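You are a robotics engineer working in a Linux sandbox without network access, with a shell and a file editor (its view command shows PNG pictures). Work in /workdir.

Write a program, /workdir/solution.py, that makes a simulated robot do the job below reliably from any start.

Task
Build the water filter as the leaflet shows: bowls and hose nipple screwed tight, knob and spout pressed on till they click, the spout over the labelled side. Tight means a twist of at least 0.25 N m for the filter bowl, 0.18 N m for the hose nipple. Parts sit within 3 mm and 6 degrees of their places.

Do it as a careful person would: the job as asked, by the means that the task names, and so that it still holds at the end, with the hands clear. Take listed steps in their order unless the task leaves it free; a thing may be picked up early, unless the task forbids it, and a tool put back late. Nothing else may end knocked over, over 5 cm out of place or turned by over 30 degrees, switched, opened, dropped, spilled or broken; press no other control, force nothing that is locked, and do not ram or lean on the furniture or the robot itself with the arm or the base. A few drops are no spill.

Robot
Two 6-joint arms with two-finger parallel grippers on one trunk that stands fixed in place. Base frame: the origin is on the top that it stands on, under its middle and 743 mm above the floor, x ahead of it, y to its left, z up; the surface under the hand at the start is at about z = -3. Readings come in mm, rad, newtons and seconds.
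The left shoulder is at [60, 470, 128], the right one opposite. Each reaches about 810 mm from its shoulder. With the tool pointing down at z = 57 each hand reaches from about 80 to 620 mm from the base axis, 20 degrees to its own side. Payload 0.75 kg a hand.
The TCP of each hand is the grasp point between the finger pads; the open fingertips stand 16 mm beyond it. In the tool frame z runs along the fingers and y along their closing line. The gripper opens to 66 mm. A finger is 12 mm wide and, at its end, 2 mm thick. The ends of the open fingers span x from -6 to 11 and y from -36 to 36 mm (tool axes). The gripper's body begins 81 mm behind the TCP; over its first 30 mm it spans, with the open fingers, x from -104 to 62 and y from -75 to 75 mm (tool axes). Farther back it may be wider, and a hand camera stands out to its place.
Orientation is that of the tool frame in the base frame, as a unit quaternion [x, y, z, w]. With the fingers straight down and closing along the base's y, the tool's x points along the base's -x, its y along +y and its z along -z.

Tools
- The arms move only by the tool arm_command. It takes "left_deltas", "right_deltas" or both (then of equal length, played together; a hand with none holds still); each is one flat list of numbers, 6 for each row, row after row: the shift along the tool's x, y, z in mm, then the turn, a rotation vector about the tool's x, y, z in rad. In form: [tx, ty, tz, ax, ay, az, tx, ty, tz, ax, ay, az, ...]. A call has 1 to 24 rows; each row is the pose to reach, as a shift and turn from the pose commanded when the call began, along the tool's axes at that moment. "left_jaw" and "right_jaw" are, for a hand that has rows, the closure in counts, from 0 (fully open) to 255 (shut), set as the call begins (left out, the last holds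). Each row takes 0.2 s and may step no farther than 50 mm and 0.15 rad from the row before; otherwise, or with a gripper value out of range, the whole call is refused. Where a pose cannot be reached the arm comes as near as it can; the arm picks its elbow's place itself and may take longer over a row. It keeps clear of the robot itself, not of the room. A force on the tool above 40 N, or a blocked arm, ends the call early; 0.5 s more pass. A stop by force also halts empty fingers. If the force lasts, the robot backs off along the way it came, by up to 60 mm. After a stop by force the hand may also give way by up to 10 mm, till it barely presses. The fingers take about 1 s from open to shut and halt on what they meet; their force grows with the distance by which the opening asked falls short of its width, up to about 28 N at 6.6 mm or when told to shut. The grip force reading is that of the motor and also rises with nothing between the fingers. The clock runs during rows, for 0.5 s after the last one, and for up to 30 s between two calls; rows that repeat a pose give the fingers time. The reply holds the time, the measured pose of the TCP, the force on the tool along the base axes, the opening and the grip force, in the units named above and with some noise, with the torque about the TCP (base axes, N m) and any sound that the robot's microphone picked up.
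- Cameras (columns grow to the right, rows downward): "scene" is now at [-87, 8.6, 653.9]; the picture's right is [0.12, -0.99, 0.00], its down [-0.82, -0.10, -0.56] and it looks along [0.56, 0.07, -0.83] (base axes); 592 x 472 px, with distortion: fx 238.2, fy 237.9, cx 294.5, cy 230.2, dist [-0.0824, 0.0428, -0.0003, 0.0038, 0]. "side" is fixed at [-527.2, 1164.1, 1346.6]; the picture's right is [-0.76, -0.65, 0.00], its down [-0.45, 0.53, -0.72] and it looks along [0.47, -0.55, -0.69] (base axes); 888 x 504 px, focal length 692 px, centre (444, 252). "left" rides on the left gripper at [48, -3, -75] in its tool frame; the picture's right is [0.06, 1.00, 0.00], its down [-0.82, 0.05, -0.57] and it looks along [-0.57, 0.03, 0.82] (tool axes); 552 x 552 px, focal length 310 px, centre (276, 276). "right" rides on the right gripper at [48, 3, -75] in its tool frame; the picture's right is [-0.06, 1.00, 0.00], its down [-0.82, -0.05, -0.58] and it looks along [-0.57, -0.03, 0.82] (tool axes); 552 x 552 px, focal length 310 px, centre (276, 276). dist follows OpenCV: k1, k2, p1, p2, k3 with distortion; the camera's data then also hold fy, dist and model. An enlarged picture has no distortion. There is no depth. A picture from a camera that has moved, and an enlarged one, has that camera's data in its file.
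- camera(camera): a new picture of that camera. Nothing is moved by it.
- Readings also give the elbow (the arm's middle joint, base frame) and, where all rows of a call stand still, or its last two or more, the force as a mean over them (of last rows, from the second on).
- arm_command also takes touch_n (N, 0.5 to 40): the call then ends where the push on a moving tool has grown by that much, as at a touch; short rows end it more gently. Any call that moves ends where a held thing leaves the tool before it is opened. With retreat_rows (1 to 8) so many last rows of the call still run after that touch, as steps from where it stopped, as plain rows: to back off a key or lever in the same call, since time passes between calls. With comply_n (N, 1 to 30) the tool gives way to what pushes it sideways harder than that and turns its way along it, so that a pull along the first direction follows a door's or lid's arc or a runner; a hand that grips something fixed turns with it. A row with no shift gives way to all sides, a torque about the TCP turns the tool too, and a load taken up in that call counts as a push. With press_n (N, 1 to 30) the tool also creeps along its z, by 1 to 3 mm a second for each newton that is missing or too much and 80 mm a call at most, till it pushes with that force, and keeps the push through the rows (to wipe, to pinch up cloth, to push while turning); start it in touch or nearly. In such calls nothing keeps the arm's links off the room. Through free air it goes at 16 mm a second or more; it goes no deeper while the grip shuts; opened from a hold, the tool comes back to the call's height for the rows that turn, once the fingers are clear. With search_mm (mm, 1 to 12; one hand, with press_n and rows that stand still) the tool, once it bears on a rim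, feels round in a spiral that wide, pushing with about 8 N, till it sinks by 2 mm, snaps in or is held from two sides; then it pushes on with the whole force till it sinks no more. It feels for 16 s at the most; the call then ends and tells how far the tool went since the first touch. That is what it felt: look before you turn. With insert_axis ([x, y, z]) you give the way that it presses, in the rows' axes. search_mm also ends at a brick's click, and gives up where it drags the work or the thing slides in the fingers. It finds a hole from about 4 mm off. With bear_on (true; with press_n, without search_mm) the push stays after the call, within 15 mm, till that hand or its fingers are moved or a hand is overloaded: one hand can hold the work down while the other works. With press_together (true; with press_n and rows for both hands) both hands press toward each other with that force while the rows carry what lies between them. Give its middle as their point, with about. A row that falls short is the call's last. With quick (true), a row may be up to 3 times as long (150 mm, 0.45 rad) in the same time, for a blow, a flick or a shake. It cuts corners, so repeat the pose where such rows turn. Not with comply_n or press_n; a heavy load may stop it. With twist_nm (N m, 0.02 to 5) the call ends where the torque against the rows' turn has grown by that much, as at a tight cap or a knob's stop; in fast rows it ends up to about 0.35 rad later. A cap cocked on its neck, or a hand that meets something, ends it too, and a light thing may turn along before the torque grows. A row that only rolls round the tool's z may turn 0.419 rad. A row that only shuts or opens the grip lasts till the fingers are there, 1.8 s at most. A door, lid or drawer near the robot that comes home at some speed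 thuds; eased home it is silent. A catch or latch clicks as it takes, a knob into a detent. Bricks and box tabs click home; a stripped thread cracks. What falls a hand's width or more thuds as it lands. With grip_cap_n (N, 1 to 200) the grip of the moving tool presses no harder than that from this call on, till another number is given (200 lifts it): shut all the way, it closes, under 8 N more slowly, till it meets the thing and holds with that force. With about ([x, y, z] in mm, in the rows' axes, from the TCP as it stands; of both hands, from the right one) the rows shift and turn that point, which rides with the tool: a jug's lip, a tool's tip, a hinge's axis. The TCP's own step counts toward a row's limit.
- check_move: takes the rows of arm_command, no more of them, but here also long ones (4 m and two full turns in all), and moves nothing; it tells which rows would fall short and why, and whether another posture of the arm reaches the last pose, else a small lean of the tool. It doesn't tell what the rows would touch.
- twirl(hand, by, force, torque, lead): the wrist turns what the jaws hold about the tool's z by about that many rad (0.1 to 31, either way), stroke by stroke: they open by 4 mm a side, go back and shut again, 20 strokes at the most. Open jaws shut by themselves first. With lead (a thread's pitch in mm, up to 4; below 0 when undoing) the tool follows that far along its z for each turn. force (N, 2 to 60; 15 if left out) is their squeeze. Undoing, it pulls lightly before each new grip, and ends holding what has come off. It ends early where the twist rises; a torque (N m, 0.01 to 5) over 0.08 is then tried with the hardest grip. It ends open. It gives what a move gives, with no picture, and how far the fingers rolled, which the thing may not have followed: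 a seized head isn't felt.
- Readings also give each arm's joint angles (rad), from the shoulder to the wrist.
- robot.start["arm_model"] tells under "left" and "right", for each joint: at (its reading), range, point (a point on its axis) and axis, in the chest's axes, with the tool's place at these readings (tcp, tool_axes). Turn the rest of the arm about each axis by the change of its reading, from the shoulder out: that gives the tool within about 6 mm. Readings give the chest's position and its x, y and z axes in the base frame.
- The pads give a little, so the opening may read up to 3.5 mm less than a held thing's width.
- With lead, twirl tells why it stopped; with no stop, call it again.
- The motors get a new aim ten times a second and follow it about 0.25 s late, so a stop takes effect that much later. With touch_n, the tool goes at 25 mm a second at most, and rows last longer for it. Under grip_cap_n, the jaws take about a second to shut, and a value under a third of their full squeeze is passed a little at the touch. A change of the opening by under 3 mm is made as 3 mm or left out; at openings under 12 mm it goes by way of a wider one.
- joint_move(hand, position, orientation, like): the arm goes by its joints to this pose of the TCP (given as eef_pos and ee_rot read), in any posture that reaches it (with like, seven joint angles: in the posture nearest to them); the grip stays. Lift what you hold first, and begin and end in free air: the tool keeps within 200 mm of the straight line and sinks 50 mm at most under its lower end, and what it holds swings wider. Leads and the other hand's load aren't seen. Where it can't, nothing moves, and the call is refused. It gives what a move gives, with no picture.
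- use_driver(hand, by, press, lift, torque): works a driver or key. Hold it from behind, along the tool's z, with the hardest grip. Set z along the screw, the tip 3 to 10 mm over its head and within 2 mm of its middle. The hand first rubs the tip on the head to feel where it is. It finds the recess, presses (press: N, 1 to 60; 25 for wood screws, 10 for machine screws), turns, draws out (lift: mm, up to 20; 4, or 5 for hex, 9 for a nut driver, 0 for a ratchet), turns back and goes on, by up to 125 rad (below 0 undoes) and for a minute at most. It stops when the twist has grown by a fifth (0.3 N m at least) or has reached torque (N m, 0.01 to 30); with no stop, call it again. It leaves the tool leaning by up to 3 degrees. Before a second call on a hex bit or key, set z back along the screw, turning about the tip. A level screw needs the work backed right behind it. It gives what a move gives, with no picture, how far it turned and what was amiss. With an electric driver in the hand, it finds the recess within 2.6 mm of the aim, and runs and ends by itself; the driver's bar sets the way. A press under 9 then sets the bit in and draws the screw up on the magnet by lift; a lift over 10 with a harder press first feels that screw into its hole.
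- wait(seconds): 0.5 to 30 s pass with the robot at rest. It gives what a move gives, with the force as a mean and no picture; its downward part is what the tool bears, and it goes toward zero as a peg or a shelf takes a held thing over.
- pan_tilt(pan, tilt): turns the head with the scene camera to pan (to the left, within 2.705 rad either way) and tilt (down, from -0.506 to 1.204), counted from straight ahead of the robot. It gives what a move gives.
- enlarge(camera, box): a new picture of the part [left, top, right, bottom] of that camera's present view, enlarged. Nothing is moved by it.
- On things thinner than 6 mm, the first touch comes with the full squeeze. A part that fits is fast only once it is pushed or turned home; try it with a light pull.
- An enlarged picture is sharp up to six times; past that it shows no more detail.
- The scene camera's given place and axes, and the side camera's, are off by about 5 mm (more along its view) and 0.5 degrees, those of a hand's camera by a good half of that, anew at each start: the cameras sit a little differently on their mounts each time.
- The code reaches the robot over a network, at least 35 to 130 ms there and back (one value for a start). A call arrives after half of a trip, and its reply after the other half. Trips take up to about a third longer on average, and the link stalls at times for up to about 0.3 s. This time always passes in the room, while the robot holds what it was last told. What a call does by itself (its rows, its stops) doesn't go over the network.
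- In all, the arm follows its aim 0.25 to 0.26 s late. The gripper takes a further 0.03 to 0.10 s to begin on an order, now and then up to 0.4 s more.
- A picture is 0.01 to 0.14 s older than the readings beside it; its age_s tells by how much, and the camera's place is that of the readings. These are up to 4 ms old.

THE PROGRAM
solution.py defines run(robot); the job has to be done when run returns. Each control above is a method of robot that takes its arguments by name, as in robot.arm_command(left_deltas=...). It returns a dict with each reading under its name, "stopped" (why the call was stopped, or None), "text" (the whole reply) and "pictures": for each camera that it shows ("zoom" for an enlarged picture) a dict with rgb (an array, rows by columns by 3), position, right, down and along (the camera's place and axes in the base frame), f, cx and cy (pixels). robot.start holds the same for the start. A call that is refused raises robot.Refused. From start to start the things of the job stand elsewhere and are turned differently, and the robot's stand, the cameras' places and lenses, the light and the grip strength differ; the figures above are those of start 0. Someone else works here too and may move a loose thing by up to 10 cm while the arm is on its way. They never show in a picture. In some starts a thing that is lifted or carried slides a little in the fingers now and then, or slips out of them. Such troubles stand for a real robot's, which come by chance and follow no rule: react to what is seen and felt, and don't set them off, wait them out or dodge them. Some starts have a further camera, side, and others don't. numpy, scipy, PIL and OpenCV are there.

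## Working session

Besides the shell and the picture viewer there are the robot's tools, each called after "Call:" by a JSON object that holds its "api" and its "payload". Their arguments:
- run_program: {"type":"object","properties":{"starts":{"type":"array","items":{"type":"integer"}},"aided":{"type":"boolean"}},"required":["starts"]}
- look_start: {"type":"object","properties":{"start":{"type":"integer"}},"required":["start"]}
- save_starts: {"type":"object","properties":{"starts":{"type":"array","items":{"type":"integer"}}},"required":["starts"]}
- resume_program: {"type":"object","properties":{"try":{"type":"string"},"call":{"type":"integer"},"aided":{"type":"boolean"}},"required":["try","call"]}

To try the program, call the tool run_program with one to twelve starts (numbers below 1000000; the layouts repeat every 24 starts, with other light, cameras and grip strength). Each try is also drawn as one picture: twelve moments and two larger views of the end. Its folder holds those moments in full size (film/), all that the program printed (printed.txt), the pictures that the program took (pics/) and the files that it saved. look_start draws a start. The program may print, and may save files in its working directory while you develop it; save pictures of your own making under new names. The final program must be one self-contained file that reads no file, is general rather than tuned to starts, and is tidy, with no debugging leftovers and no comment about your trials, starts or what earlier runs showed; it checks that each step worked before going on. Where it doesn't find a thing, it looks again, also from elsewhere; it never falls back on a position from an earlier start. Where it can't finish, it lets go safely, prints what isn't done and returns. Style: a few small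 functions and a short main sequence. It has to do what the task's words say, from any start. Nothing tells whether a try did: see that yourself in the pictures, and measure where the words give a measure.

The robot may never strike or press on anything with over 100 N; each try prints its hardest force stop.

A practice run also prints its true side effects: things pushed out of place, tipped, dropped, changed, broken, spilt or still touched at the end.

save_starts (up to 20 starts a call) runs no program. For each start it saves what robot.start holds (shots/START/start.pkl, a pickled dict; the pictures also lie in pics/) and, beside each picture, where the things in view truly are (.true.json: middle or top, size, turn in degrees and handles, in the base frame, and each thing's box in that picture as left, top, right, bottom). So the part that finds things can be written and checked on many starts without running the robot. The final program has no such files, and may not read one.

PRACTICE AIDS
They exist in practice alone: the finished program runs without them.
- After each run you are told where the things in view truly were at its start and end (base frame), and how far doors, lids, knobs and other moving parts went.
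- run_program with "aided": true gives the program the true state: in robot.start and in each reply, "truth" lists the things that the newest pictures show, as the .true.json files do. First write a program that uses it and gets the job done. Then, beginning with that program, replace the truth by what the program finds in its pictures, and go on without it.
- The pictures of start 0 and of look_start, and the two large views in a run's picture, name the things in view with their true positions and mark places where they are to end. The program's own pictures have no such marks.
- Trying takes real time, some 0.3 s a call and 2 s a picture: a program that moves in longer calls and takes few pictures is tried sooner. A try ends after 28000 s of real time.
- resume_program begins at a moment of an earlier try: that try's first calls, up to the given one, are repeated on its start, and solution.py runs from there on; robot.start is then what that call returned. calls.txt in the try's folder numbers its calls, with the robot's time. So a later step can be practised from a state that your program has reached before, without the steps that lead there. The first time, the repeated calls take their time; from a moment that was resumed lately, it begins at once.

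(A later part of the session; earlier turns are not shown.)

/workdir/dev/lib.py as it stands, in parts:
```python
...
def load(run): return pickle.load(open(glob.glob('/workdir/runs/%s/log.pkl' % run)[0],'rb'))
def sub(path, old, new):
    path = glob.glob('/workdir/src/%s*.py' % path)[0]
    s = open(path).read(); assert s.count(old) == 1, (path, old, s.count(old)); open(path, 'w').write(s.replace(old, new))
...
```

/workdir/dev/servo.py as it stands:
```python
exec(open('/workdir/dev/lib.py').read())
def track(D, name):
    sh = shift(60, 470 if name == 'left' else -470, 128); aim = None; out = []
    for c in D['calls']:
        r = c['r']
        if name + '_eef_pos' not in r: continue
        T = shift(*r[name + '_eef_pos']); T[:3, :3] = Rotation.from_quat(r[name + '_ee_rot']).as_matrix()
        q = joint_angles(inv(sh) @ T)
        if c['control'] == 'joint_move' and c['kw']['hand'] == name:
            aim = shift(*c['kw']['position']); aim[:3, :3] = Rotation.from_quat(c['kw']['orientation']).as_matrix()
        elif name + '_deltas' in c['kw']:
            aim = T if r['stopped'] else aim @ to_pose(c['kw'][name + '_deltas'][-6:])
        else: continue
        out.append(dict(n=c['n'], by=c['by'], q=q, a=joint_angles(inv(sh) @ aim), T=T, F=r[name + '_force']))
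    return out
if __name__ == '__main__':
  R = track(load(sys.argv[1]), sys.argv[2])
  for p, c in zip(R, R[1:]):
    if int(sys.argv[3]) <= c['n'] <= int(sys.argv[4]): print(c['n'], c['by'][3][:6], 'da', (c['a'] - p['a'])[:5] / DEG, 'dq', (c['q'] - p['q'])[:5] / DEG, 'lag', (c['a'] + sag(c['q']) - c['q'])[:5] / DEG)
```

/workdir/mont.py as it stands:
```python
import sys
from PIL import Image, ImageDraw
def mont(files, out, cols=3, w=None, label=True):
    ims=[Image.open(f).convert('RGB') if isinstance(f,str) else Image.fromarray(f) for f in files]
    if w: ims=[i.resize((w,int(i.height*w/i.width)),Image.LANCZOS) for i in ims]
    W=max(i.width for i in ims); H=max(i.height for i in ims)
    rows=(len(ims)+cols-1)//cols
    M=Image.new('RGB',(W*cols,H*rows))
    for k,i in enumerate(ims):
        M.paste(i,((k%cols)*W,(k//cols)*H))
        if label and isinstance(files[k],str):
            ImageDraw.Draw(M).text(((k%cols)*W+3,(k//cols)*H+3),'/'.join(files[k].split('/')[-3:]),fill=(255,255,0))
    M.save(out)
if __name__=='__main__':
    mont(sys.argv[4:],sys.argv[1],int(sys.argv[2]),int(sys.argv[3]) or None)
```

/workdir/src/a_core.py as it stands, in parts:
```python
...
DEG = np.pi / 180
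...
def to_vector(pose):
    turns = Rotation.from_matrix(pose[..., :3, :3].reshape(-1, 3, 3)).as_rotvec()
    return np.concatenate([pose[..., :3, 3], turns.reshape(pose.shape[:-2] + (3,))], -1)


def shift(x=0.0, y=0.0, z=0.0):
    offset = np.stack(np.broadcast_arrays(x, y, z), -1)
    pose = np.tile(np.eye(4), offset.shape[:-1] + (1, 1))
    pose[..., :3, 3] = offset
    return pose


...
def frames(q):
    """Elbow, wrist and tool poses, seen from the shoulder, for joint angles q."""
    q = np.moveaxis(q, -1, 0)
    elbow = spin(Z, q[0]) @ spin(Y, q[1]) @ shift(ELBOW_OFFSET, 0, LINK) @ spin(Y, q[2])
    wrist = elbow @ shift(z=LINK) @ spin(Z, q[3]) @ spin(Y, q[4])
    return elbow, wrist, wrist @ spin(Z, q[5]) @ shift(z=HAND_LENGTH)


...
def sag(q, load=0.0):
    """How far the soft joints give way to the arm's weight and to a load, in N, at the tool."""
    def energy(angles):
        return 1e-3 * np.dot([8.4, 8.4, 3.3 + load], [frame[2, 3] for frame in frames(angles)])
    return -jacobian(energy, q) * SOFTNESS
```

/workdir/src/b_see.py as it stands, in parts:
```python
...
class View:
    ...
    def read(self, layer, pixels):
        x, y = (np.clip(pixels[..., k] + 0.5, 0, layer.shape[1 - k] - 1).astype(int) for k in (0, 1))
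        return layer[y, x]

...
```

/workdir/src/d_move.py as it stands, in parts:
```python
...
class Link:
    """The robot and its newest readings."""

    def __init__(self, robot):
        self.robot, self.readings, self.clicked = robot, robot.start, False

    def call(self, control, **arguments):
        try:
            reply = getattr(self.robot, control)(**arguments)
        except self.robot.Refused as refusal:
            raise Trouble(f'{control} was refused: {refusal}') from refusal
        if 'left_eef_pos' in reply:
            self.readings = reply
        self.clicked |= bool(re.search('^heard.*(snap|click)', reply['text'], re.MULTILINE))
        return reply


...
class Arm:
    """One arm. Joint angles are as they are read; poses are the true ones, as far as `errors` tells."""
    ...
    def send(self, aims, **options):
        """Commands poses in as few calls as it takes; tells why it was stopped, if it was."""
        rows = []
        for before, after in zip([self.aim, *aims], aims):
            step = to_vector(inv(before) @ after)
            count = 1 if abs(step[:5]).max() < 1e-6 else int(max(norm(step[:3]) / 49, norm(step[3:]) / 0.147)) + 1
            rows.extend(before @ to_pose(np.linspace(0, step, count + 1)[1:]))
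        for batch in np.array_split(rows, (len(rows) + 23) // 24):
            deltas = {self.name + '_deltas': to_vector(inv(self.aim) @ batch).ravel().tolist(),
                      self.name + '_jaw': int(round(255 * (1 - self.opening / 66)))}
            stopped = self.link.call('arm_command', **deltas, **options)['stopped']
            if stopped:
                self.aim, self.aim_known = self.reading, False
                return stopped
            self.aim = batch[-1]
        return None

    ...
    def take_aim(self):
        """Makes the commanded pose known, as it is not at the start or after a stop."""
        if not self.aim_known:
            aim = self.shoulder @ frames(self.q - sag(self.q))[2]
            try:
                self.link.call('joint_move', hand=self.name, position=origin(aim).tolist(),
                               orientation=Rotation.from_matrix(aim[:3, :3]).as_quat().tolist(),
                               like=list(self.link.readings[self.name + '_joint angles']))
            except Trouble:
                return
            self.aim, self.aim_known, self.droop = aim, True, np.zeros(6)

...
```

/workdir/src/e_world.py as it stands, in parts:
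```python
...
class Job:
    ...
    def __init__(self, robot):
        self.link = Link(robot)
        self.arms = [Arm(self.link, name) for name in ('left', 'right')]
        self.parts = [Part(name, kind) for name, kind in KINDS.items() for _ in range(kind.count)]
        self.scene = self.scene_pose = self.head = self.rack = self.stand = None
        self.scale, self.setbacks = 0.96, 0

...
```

```bash
cd /workdir && cat > tmp/v.py <<'E'
__name__='x'
exec(open('/workdir/dev/servo.py').read())
np.set_printoptions(precision=1)
for run in sys.argv[1:]:
  D=load(run)
  for name in ('left','right'):
    R=track(D,name); sh=shift(60,470 if name=='left' else -470,128)
    P=[c for c in R if 'park' in c['by'] or 'withdraw' in c['by']]
    print(run,name,*['%d%s'%(c['n'],to_vector(inv(frames(c['a']+sag(c['q']))[2])@frames(c['q'])[2])/[1,1,1,DEG,DEG,DEG]) for c in P[:3]+P[-1:]])
    print([ (c['n'],c['r']['text'].split('\n')[0][:50],c['kw']['position']) for c in D['calls'] if c['control']=='joint_move' and c['kw']['hand']==name][:1])
E
python tmp/v.py 027_start37 022_start79 025_start13 | sed 's/  */ /g'; python dev/servo.py 027_start37 right 650 668 | sed 's/  */ /g'
```

```text
027_start37 left 1[-0.5 0.5 -0.1 -0.1 -0.2 -0.1] 2[-0.5 -0.9 -1. 0. -0.1 0.1] 39[-2.9 2. 1.1 -0. 0.2 0.6] 959[-1.3 -1.1 -0.7 0. -0.1 -0.1]
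[(1, 't: 1.3', [319.8672482704315, 269.58775094972486, 309.6647455613636])]
027_start37 right 3[-0.5 1.2 2.6 -0. -0. -0. ] 4[ 1.7 1.1 0.8 -0. 0.1 0. ] 58[-2.8 2.2 -1.7 -0.2 -0.4 0.1] 901[-2.7 0.9 -0.7 0. -0.1 -0.6]
[(3, 't: 4.8', [286.1124286029393, -0.009470808953778942, 224.783829631215])]
022_start79 left 1[ 0. -0.2 -0. -0. 0.1 0. ] 2[-2.3 -1.3 -2. 0.1 -0. 0.1] 39[-1.9 1.9 -0.7 -0.2 0.2 0.5] 804[-2.1 -1.3 -0.7 -0. -0.2 -0.1]
[(1, 't: 0.8', [322.8086350521043, 430.4883161428989, 330.20390603998885])]
022_start79 right 3[ 0.5 0. -0.2 -0. 0.1 0.1] 4[-0. 1.6 1.1 -0.1 0.1 -0.7] 58[-1.9 1.9 -1.5 -0. -0.2 0. ] 908[-6.7 5.6 -2.2 -0.1 -0.3 -1.1]
[(3, 't: 3.4', [395.9155436696233, -469.0958868064478, 209.15522866343193])]
025_start13 left 1[-0.2 -0.1 -0. 0. -0. 0. ] 2[-0.5 -1.6 0.7 0. 0.1 0.2] 39[-0.8 -0.6 1.1 0.1 0.1 0.5] 964[-2.1 0.5 -0.7 -0.1 -0. -0.4]
[(1, 't: 0.8', [316.2132462043442, 274.1896120683326, 279.2609494886444])]
025_start13 right 3[ 0.7 -0.9 -2.6 0. 0. 0. ] 4[-0.4 1.2 0.6 -0.1 -0. 0. ] 58[0.3 1.1 2.3 0.1 0.6 0.3] 1065[-7. 3.3 0. 0.2 0.2 -0.7]
[(3, 't: 4.1', [285.2242651058475, -5.672145878281583, 228.80772117453995])]
652 go da [ 26.92 46.19 -16.03 29.24 -53.37] dq [ 26.28 46.69 -17.86 28.22 -52.22] lag [-0.05 -0.41 3.01 0.65 -0.93]
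654 grasp da [ 1.19 2.57 0.7 0.92 -3.33] dq [ 1.11 2.29 0.96 0.88 -3.34] lag [ 0.03 -0.1 2.74 0.69 -0.92]
656 settle da [-0.12 -0.59 0.44 0.53 -0.1 ] dq [ 0.07 -0.01 0.41 0.33 -0.33] lag [-0.16 -0.68 2.76 0.89 -0.69]
657 settle da [ 0.07 -0.01 0.07 -0.05 0.53] dq [-0.07 0.11 0.28 0.29 0.13] lag [-0.01 -0.8 2.55 0.55 -0.3 ]
658 settle da [ 0.49 -0.76 -0. -0.67 -0.54] dq [ 0.22 -0.06 -0. -0.54 0.15] lag [ 0.25 -1.51 2.56 0.41 -0.99]
659 settle da [-0.39 -0.02 -0. -0.22 -0.23] dq [ 0.04 -0.11 0.14 -0.17 -0.66] lag [-0.18 -1.42 2.42 0.37 -0.55]
660 settle da [-0.53 0.73 0. 0.63 0.75] dq [-0.45 -0.07 0.29 0.58 0.78] lag [-0.26 -0.63 2.12 0.42 -0.59]
661 settle da [ 0.96 -0.06 -0. -0.41 -0.56] dq [ 0.44 -0.03 -0. -0.08 -0.32] lag [ 0.25 -0.67 2.12 0.09 -0.83]
662 settle da [-0.81 -0.03 -0. -0.12 -0.02] dq [-0.34 0.05 -0.05 -0.1 -0.03] lag [-0.22 -0.75 2.18 0.07 -0.82]
663 settle da [ 0.79 0.05 0. -0.06 0.17] dq [ 0.19 0.02 0.01 -0.26 -0.03] lag [ 0.38 -0.71 2.17 0.27 -0.62]
664 settle da [-0.33 0.02 0. 0.4 0.18] dq [0. 0. 0. 0. 0.] lag [ 0.05 -0.7 2.17 0.67 -0.44]
665 close_ da [ 1.22 3.48 -1.64 0.53 -2.82] dq [ 1.16 2.97 -1.93 0.96 -2.26] lag [ 0.1 -0.14 2.46 0.24 -1. ]
666 settle da [-0.06 -1.42 1.03 -0.14 0.05] dq [-0.02 0.08 0.69 -0.13 -0.08] lag [ 0.06 -1.64 2.79 0.23 -0.88]
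667 settle da [-0.02 -0.04 0. 0.2 -0.03] dq [-0.02 -0.02 0.08 0.03 -0.04] lag [ 0.06 -1.65 2.72 0.39 -0.87]
668 settle da [-0.02 -0.03 0. 0.22 0.19] dq [0. 0. 0. 0. 0.] lag [ 0.05 -1.69 2.72 0.61 -0.68]
```

```bash
cd /workdir && cat > tmp/v.py <<'E'
exec(open('/workdir/dev/lib.py').read())
for run in ('027_start37','025_start13'):
  D=load(run); C=[c for c in D['calls'] if 'right_eef_pos' in c['r']]
  for k,c in enumerate(C[:-3]):
    if c['r'].get('stopped'):
        o='right' if 'left_deltas' in c['kw'] else 'left'; print(run,c['n'],o,C[k-1]['r'][o+'_eef_pos'],C[k+2]['r'][o+'_eef_pos'],C[k-1]['r'][o+'_force'],C[k+2]['r'][o+'_force'])
E
python tmp/v.py
```

```text
027_start37 165 right [261.6, -469.5, 319.9] [261.5, -469.5, 320.0] [5.4, 2.6, 4.0] [0.0, -0.4, -0.8]
027_start37 629 right [261.0, -466.8, 319.2] [261.0, -466.9, 319.1] [4.2, 0.9, 4.6] [-0.8, 0.1, 0.1]
027_start37 839 left [261.7, 470.5, 320.5] [261.8, 470.4, 320.5] [4.5, -1.3, 3.5] [2.1, 0.8, 1.8]
027_start37 931 right [261.5, -470.2, 320.1] [261.2, -470.2, 320.0] [4.7, 0.2, 4.2] [-0.8, 0.2, -0.5]
025_start13 297 right [260.4, -469.6, 320.7] [260.2, -469.6, 320.7] [-1.4, 0.6, -4.7] [-1.0, 0.2, -2.4]
025_start13 730 right [258.5, -471.4, 317.9] [258.5, -471.4, 317.8] [4.8, 2.4, 4.3] [0.0, 0.5, -0.9]
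025_start13 840 right [261.9, -470.7, 317.2] [261.8, -470.7, 317.2] [4.0, 1.8, 3.2] [-1.1, 0.0, -0.2]
025_start13 941 right [261.9, -471.7, 318.2] [261.7, -471.6, 318.1] [2.7, 1.7, 2.2] [-0.6, 0.4, -0.8]
```

```bash
cd /workdir; python - <<'E'
exec(open('/workdir/dev/lib.py').read())
sub('d_','''        self.robot, self.readings, self.clicked = robot, robot.start, False
''','''        self.robot, self.readings, self.clicked = robot, robot.start, False
        self.arms = [Arm(self, name) for name in ('left', 'right')]
''')
sub('d_','''                self.aim, self.aim_known = self.reading, False
                return stopped''','''                for arm in self.link.arms:
                    arm.aim, arm.aim_known = arm.reading, False
                return stopped''')
sub('d_','"""The robot and its newest readings."""','"""The robot, its arms and its newest readings."""')
sub('d_','as it is not at the start or after a stop.','as it is not at the start or after a stop of either arm.')
sub('e_',"self.arms = [Arm(self.link, name) for name in ('left', 'right')]","self.arms = self.link.arms")
E
awk '/STEP 1 /,/STEP 5/' runs/027_start42/log.txt | grep -v "settle\|^[^ ]* [^ ]*   head\|check_place\|push" | sed 's/  */ /g' | cut -c1-150
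```

```text
[95 169s] === STEP 1 nipple
[95 169s] take nipple left [237. 262.4 -4.4] lean 0 cost 0.3 tilt 0.00
[108 184s] see put nipple l score 0.32 0.34 0.33 0.34 0.33 0.33 0.35 0.31 0.16 moved [ 0.1 -0.7 -0.9] tilt [0.3 0.2] head [ -1.5 182.7 48.6] gap 29.2
[115 192s] lowered [ 0.1 -0.1 -0.5] F [0.4, 0.1, 2.6]
[122 197s] see inspect nipple l score 0.38 0.39 moved [ 0.2 -0.3 1.2] tilt [-0.2 1.6] head [ -0.1 183.8 18.3] gap 47.9
[132 230s] rolled 2.84 z 46.2 F [-0.5, 0.2, 3.5] M [-0.1, 0.01, 0.13] 28.1
[133 235s] rolled 2.85 z 45.5 F [-1.6, 2.9, 3.0] M [-0.27, -0.05, 0.1] 28.1
[141 255s] rolled 2.84 z 44.5 F [0.8, -2.5, 5.1] M [0.05, 0.04, 0.15] 28.1
[142 260s] rolled 2.86 z 43.6 F [0.5, -2.7, 1.8] M [0.1, 0.01, 0.09] 28.1
[150 280s] rolled 2.84 z 40.7 F [0.8, 1.4, 6.6] M [0.18, -0.07, 0.12] 28.4
[151 286s] rolled 2.85 z 39.6 F [2.8, -4.0, 2.2] M [-0.05, 0.09, 0.06] 28.4
[158 301s] NEWS ['roll', '<genexpr>', 'run_down', 'screw'] stopped in row 12 (left hand): the torque grew by the amount asked; the commanded pose is n
[158 301s] rolled 1.28 z 39.1 F [-1.3, 3.1, -3.6] M [-0.04, 0.07, -0.21] 28.8
[164 305s] see inspect nipple l score 0.40 0.40 moved [-0.1 0.3 2.5] tilt [-2.4 -2.1] head [ -0.3 184.5 13.7] gap 47.5
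[176 321s] tightened nipple 0.31 0.28/28 0.33/28 0.41/28 0.47/28 0.51/28
[179 321s] see inspect nipple l score 0.40 0.41 moved [-0.2 0.1 3.2] tilt [-0.2 -3.3] head [ -0.5 184.2 14.5] gap 47.9
[179 321s] TROUBLE the nipple is not all the way home ['fasten', 'fit', 'persist', 'run', '<module>', '_run_code']
[190 327s] STOCK 8 []
[197 353s] NEWS ['roll', '<genexpr>', 'run_down', 'screw'] stopped in row 3 (left hand): the torque grew by the amount asked; the commanded pose is no
[197 353s] rolled 0.23 z 41.2 F [-0.3, 1.3, 0.4] M [-0.18, 0.02, -0.11] 28.4
[203 356s] see inspect nipple l score 0.41 0.41 moved [-0. -0.5 2.5] tilt [-0.2 -1.7] head [ -0.3 183.6 13.7] gap 48.2
[217 373s] tightened nipple 0.38 0.19/28 0.08/28 0.30/28 0.41/28 0.48/28 0.63/28
[220 373s] see inspect nipple l score 0.42 0.34 moved [ 0.1 -0.3 2.6] tilt [ 0. -1.6] head [ -0.2 183.8 13.8] gap 47.9
[220 373s] === STEP 2 seal
[220 373s] take seal right [115. 88.4 11.5] lean 0 cost 4.8 tilt 0.15
[233 399s] see put seal r score 0.39 0.40 0.54 0.40 moved [-0.2 0. 1.1] tilt [-0.9 -0.7] head [ -1.7 100.8 35.1] gap 3.6
[240 406s] lowered [ 0.7 -1.3 -2.4] F [0.1, -1.0, 2.0]
[247 411s] see inspect seal r score 0.50 0.84 moved [ 0.7 -1.6 5.4] tilt [ 4.4 -0.1] head [ 0.6 99.3 7.7] gap 40.7
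[260 431s] see inspect seal l score 0.73 0.78 moved [0.8 0. 2.6] tilt [ 1.1 -0. ] head [ 0.8 101. 2.3] gap 47.9
[272 444s] see inspect seal l score 0.67 0.75 moved [0.7 0.1 1.2] tilt [ 1.6 -0.7] head [ 0.7 101. 0.8] gap 47.9
[283 457s] see inspect seal l score 0.68 0.77 moved [ 0.6 -0. 0.6] tilt [ 2.1 -1.2] head [ 0.7 100.9 0.2] gap 47.9
[283 457s] === STEP 3 seal
[283 457s] take seal left [125.5 163.5 11.5] lean 0 cost 5.0 tilt 0.15
[297 479s] see put seal l score 0.69 0.64 0.82 0.59 moved [0.1 0.1 0.1] tilt [0. 0.1] head [-0.3 0.9 37.9] gap 3.2
[301 484s] lowered [-0.2 -0.1 -1.2] F [6.3, -15.5, -0.5]
[308 489s] see inspect seal l score 0.75 0.77 moved [-0.7 1.4 -0.9] tilt [ 3. -4.3] head [-0.7 1.5 1.1] gap 40.3
[318 506s] see inspect seal r score 0.84 0.84 moved [-0.4 0.4 0.6] tilt [ 1.4 -0.6] head [-0.4 0.5 0.2] gap 48.2
[329 519s] see inspect seal r score 0.83 0.83 moved [-0.1 -0.1 -0.4] tilt [1.3 0.6] head [-0.1 -0.1 -0.9] gap 47.9
[329 519s] === STEP 4 seal
[329 519s] take seal left [135.9 238.5 11.5] lean 0 cost 6.7 tilt 0.60
[346 549s] see put seal l score 0.22 0.23 0.25 0.43 0.28 0.31 0.32 0.25 0.20 moved [-0.3 1.6 -1.6] tilt [3.3 3.6] head [ -1.7 -98.5 28.2] gap 3.6
[352 557s] lowered [ 0. -1. 2.2] F [0.5, -1.1, 4.3]
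[355 558s] see put seal l score 0.31 0.36 0.43 0.45 0.46 0.46 0.35 0.43 0.43 moved [-0.3 -0.7 0. ] tilt [ 0.2 -0.6] head [ -1.3 -100.5 23.7] gap 3.6
[359 565s] lowered [-0. 0.7 -1.6] F [-1.3, 4.6, 1.1]
[366 570s] see inspect seal l score 0.04 0.14 moved [0. 0. 0.] tilt [0. 0.] head [ 0. -101. 2.] gap 40.3
[370 581s] see inspect seal r score 0.06 0.94 moved [-0.5 7. 6.7] tilt [ 2.6 -17.3] head [ -0.1 -93.5 9.1] gap 65.9
[373 585s] see inspect seal r score 0.04 0.84 moved [-0.7 6.8 6.5] tilt [ 2.9 -17.2] head [ -0.3 -93.8 8.9] gap 65.9
[373 585s] TROUBLE the seal is not in its place ['inspect', 'bring', 'fit', 'persist', 'run', '<module>']
[384 591s] STOCK 8 []
[384 591s] take seal right [ 277.6 -161. 41.2] lean 18 cost 7.9 tilt 0.15
[402 640s] see put seal r score 0.55 0.53 0.54 0.42 moved [0.2 0.1 0.1] tilt [0.2 0.1] head [ -0.8 -101.9 35. ] gap 4.0
[410 648s] lowered [-0.7 -0.8 -0.5] F [-2.8, -6.0, 1.4]
[417 653s] see inspect seal r score 0.60 0.90 moved [-0. -1.3 0.2] tilt [ 5.3 -2.3] head [ -0.1 -102.4 2.2] gap 40.0
[428 666s] see inspect seal r score 0.87 0.90 moved [ 0.6 -1.7 0.4] tilt [ 0.2 -0.9] head [ 0.5 -102.8 -0.1] gap 48.6
[428 666s] === STEP 5 sediment cartridge
```

```bash
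cd /workdir && wc -l src/* && ps aux | grep t_kin | head
```

```text
  136 src/a_core.py
  307 src/b_see.py
   83 src/c_parts.py
  351 src/d_move.py
  386 src/e_world.py
  299 src/f_handle.py
  285 src/g_job.py
   14 src/x_cal.py
   26 src/x_probe.py
   18 src/x_tiles.py
   33 src/x_twist.py
   93 src/z_dev.py
   20 src/z_drop.py
 2051 total
agent    19462  0.0  0.0   4320  2684 ?        S    15:10   0:00 grep t_kin
```

```bash
cd /workdir && cat src/a_core.py src/c_parts.py
```

```text
"""Builds the water filter with two arms.

The filter head is the yardstick: both arms and all cameras are calibrated on it, and every part
is then found, taken, measured in the hand, fitted and checked by matching outlines to pictures.
Lengths are in mm, angles in rad, and poses are 4 x 4 matrices.
"""
import itertools
import re
from dataclasses import dataclass

import cv2
import numpy as np
from numpy.linalg import inv, norm
from scipy.sparse.csgraph import dijkstra
from scipy.spatial.transform import Rotation

X, Y, Z = range(3)
DEG = np.pi / 180
RANDOM = np.random.default_rng(0)


class Trouble(Exception):
    """A step did not work."""


# ------------------------------------------------------------------ poses and fitting

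def to_pose(vector):
    """The pose(s) for a shift followed by a rotation vector."""
    vector = np.asarray(vector, float)
    pose = np.tile(np.eye(4), vector.shape[:-1] + (1, 1))
    turns = Rotation.from_rotvec(vector[..., 3:].reshape(-1, 3)).as_matrix()
    pose[..., :3, :3] = turns.reshape(vector.shape[:-1] + (3, 3))
    pose[..., :3, 3] = vector[..., :3]
    return pose


def to_vector(pose):
    turns = Rotation.from_matrix(pose[..., :3, :3].reshape(-1, 3, 3)).as_rotvec()
    return np.concatenate([pose[..., :3, 3], turns.reshape(pose.shape[:-2] + (3,))], -1)


def shift(x=0.0, y=0.0, z=0.0):
    offset = np.stack(np.broadcast_arrays(x, y, z), -1)
    pose = np.tile(np.eye(4), offset.shape[:-1] + (1, 1))
    pose[..., :3, 3] = offset
    return pose


def spin(axis, angle):
    pose = np.tile(np.eye(4), np.shape(angle) + (1, 1))
    a, b = (axis + 1) % 3, (axis + 2) % 3
    pose[..., a, a] = pose[..., b, b] = np.cos(angle)
    pose[..., b, a], pose[..., a, b] = np.sin(angle), -np.sin(angle)
    return pose


def apply(pose, points):
    """The points (n x 3) carried by the pose(s)."""
    return points @ np.swapaxes(pose[..., :3, :3], -1, -2) + pose[..., None, :3, 3]


def origin(pose):
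    return pose[..., :3, 3]


def lean(pose):
    """The angle between a pose's z axis and the vertical."""
    return np.arccos(np.clip(pose[..., 2, 2], -1, 1))


def unit(vectors):
    return vectors / (norm(vectors, axis=-1, keepdims=True) + 1e-9)


def righted(pose, up=(0, 0, 1)):
    """The pose(s), turned on the spot so that their own direction `up` is vertical."""
    vertical = pose[..., 2, :3]
    turn = unit(np.cross(up, vertical)) * np.arccos(np.clip(vertical @ up, -1, 1))[..., None]
    return pose @ to_pose(np.concatenate([np.zeros_like(turn), turn], -1))


def best(entries):
    """The one of some (score, ...) entries that has the highest score."""
    return max(entries, key=lambda entry: entry[0])


def jacobian(function, x, step=1e-4):
    value = function(x)
    return np.stack([function(x + d) - value for d in step * np.eye(len(x))], -1) / step


def solve(misses, x, outlier, rounds=3):
    """Robust least squares for unknowns of unit spread; misses over `outlier` count less."""
    for _ in range(rounds):
        miss, slope = misses(x), jacobian(misses, x)
        weighted = slope.T / (1 + (miss / outlier) ** 2)
        x = x - np.linalg.solve(weighted @ slope + np.eye(len(x)), weighted @ miss + x)
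    return x


# ------------------------------------------------------------------ the arms' kinematics

LOWEST = np.array([-2.2, -1.7, 0.42, -2.0, 0.3, -2.97])
HIGHEST = np.array([2.2, 1.15, 2.95, 2.0, 2.12, 2.97])
SOFTNESS = np.array([0, 0.16, 0.18, 0.2, 0.6, 0]) * DEG  # per N m
ELBOW_OFFSET, LINK, HAND_LENGTH = 59.55, 300.0, 199.7


def frames(q):
    """Elbow, wrist and tool poses, seen from the shoulder, for joint angles q."""
    q = np.moveaxis(q, -1, 0)
    elbow = spin(Z, q[0]) @ spin(Y, q[1]) @ shift(ELBOW_OFFSET, 0, LINK) @ spin(Y, q[2])
    wrist = elbow @ shift(z=LINK) @ spin(Z, q[3]) @ spin(Y, q[4])
    return elbow, wrist, wrist @ spin(Z, q[5]) @ shift(z=HAND_LENGTH)


def joint_angles(tool):
    """The joint angles for tool pose(s) seen from the shoulder; out of reach, the arm is straight."""
    x, y, z = np.moveaxis(origin(tool) - HAND_LENGTH * tool[..., :3, 2], -1, 0)
    upper, skew = np.hypot(ELBOW_OFFSET, LINK), np.arctan2(ELBOW_OFFSET, LINK)
    cosine = (x * x + y * y + z * z - upper ** 2 - LINK ** 2) / (2 * upper * LINK)
    bend = np.arccos(np.clip(cosine, -1, 1))
    swing = np.arctan2(y, x)
    pitch = np.arctan2(np.hypot(x, y), z) - np.arctan2(LINK * np.sin(bend), upper + LINK * np.cos(bend))
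    hand = spin(Y, -pitch - bend) @ spin(Z, -swing) @ tool
    return np.stack([swing, pitch - skew, bend + skew, np.arctan2(hand[..., 1, 2], hand[..., 0, 2]),
                     lean(hand), np.arctan2(hand[..., 2, 1], -hand[..., 2, 0])], -1)


def sag(q, load=0.0):
    """How far the soft joints give way to the arm's weight and to a load, in N, at the tool."""
    def energy(angles):
        return 1e-3 * np.dot([8.4, 8.4, 3.3 + load], [frame[2, 3] for frame in frames(angles)])
    return -jacobian(energy, q) * SOFTNESS


# ------------------------------------------------------------------ the filter, at scale 1
# Head axes: the origin is in the floor of the middle socket, y points to the inlet, the labels lie toward -x.

HEAD_HEIGHT, PLATE_HEIGHT = 39.3, 38.6  # over the table
SOCKETS = [(0, 101), (0, 0), (0, -101)]
INLET, OUTLET, STEM = (-0.3, 184.1), (-37.3, -188.2), (26.5, -188.3)
SOCKET_RING = [(34, 0), (39, 0), (39, 13.75), (36, 13.75), (34, 11.5)]
SPIGOT = [(0, 0), (7.5, 0), (7.5, 13.6), (4.1, 19.8), (0, 19.8)]
SPOUT_COLLAR = [(12.6, 16), (12.6, 40), (10.6, 40.8), (4.9, 43.7)]
STAND_BOSS = [(0, -6), (19.2, -6), (19.2, 16)]
SPOUT_LINE = ([(0, 0, z) for z in np.linspace(48, 138, 25)]
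              + [(32 - 32 * np.cos(a), 0, 141 + 32 * np.sin(a)) for a in np.linspace(0, np.pi, 26)]
              + [(64, 0, z) for z in np.linspace(137, 127, 4)])

SPOUT_LEAN = shift(-0.5) @ spin(Y, 0.03)  # in its stand
RACK_HEIGHT, STAND_HEIGHT = 16.8, 20.0

PIECES = {
    'socket': [Lathe(SOCKET_RING), Lathe(SPIGOT)],
    'head': [Lathe(profile, (*place, 0)) for place in SOCKETS for profile in (SOCKET_RING, SPIGOT)]
    + [Lathe([(7.3, 0), (11.1, 0), (11.1, 19.9), (8.8, 19.9), (7.3, 18.4)], (*INLET, 0), False),
       Block(rectangle(-68.84, 57.65, -228.4, 217.3, -2.27))]
    + [Block(rectangle(-64.08, -52.75, y - 31.14, y + 31.14, 0)) for _, y in SOCKETS[1:]],
    'sieve': [Lathe([(0, 14.7), (10.25, 14.7), (10.25, 17.9), (4.4, 17.9), (4.4, 28.4), (0, 28.4)])],
    'nipple': [Lathe([(0, 0), (16, 0), (16, 22.4), (13.8, 26.8), (5.6, 26.8), (5.6, 39.8), (4.9, 47), (0, 47)])],
    'seal': [Lathe([30.33, 0] + 2.15 * circle(12)[:, :2] + [0, 2.15])],
    'cartridge': [Lathe([(8.45, 0), (22.2, 0), (22.2, 106.2), (9.65, 106.2), (8.45, 104.6)])],
    'plug': [Lathe([(0, 0), (6.6, 0), (7.6, 2), (7.6, 10.5), (15.9, 10.5), (15.9, 13.7), (6.7, 13.7), (6.7, 26.4),
                    (0, 26.4)])],
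    'bowl': [Lathe([(28, 0), (32.8, 0), (32.8, 18.6), (28, 18.6)]),
             Lathe([(0, 124.4), (21.05, 124.4), (21.05, 128.7), (19.9, 128.7), (19, 148.1), (0, 148.1)])],
    'knob': [Lathe([(0, 0), (16.2, 0), (16.2, 20.2), (14.5, 22.7), (0, 22.7)])],
    'spout': [Lathe([(0, 0), (5, 0), (6, 1.5), (6, 16), *SPOUT_COLLAR, (0, 43.7)]), Tube(SPOUT_LINE, 4.9)],
    'arc': [Tube(SPOUT_LINE[25:], 4.9)],
    'boss': [Lathe([*STAND_BOSS, (0, 16)])],
    'post': [Lathe([*STAND_BOSS, *SPOUT_COLLAR, (4.9, 100), (0, 100)])],
    'stand': [Lathe([*STAND_BOSS, *SPOUT_COLLAR, (0, 43.7)]), Block(rectangle(-37.5, 37.5, -37.5, 37.5, -6), spacing=3),
              Tube(apply(SPOUT_LEAN, np.array(SPOUT_LINE)), 4.9)],
}

FALLEN = {  # how a part that has fallen over lies
    'sieve': [shift(z=6.3) @ spin(Y, 76 * DEG), shift(z=17.7) @ spin(Y, 119 * DEG)],
    'nipple': [shift(z=15.7) @ spin(Y, 90 * DEG)],
    'seal': [],
    'cartridge': [shift(z=22.2) @ spin(Y, 90 * DEG)],
    'plug': [shift(z=4.9) @ spin(Y, 48 * DEG), shift(z=20.9) @ spin(Y, 126 * DEG)],
    'bowl': [shift(z=33) @ spin(Y, 90 * DEG)],
    'knob': [shift(z=15.7) @ spin(Y, 90 * DEG)],
    'spout': [shift(z=14.9) @ spin(X, side * 93.3 * DEG) for side in (1, -1)],
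}


@dataclass
class Kind:
    """A sort of part. Its own heights count from its foot; the last four are its foot's, in head axes."""
    form: str
    colour: str
    count: int
    usual: float  # the score of a clear sighting
    radius: float
    height: float
    waist: float  # the width that the fingers take
    floor: float  # how far down the fingertips go
    force: float  # the most that it is pushed in with while it is held, in N
    top: float  # where it is clear of all that stands in its place
    mouth: float  # where it begins to go in
    rest: float  # where it is let go
    seat: float  # where it ends


KINDS = {
    'sieve': Kind('sieve', 'green', 1, 0.53, 10.4, 28.4, 9.2, 20.8, 8, 19.9, 19.9, 5.1, 5.1),
    'nipple': Kind('nipple', 'grey', 1, 0.52, 15.8, 47.2, 31.6, 10, 0, 33.4, 23, 17, 11.1),
    'seal': Kind('seal', 'red', 3, 0.63, 32.5, 4.3, 4.3, -1.8, 0, 19.8, 17, 17, -0.45),
    'sediment cartridge': Kind('cartridge', 'white', 1, 0.82, 22.3, 106.2, 44.6, 88, 8, 19.8, 19.8, -0.7, -0.7),
    'carbon cartridge': Kind('cartridge', 'black', 1, 0.82, 22.3, 106.2, 44.6, 88, 8, 19.8, 19.8, -0.7, -0.7),
    'clay cartridge': Kind('cartridge', 'orange', 1, 0.78, 22.3, 106.2, 44.6, 88, 8, 19.8, 19.8, -0.7, -0.7),
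    'plug': Kind('plug', 'blue', 3, 0.62, 15.9, 26.4, 13.3, 17.3, 28, 105.5, 105.5, 94.8, 94.8),
    'bowl': Kind('bowl', 'white', 3, 0.8, 33.5, 148.7, 41, 133, 0, 121.4, 13.75, 10.3, 3.3),
    'knob': Kind('knob', 'blue', 1, 0.87, 15.9, 22.7, 31.8, 9, 12, 21.6, 21.6, 10.2, 9.2),
    'spout': Kind('spout', '', 1, 0.5, 13, 178, 9.8, 45, 16, 18.5, 18.5, 4.5, 2.5),
}
```

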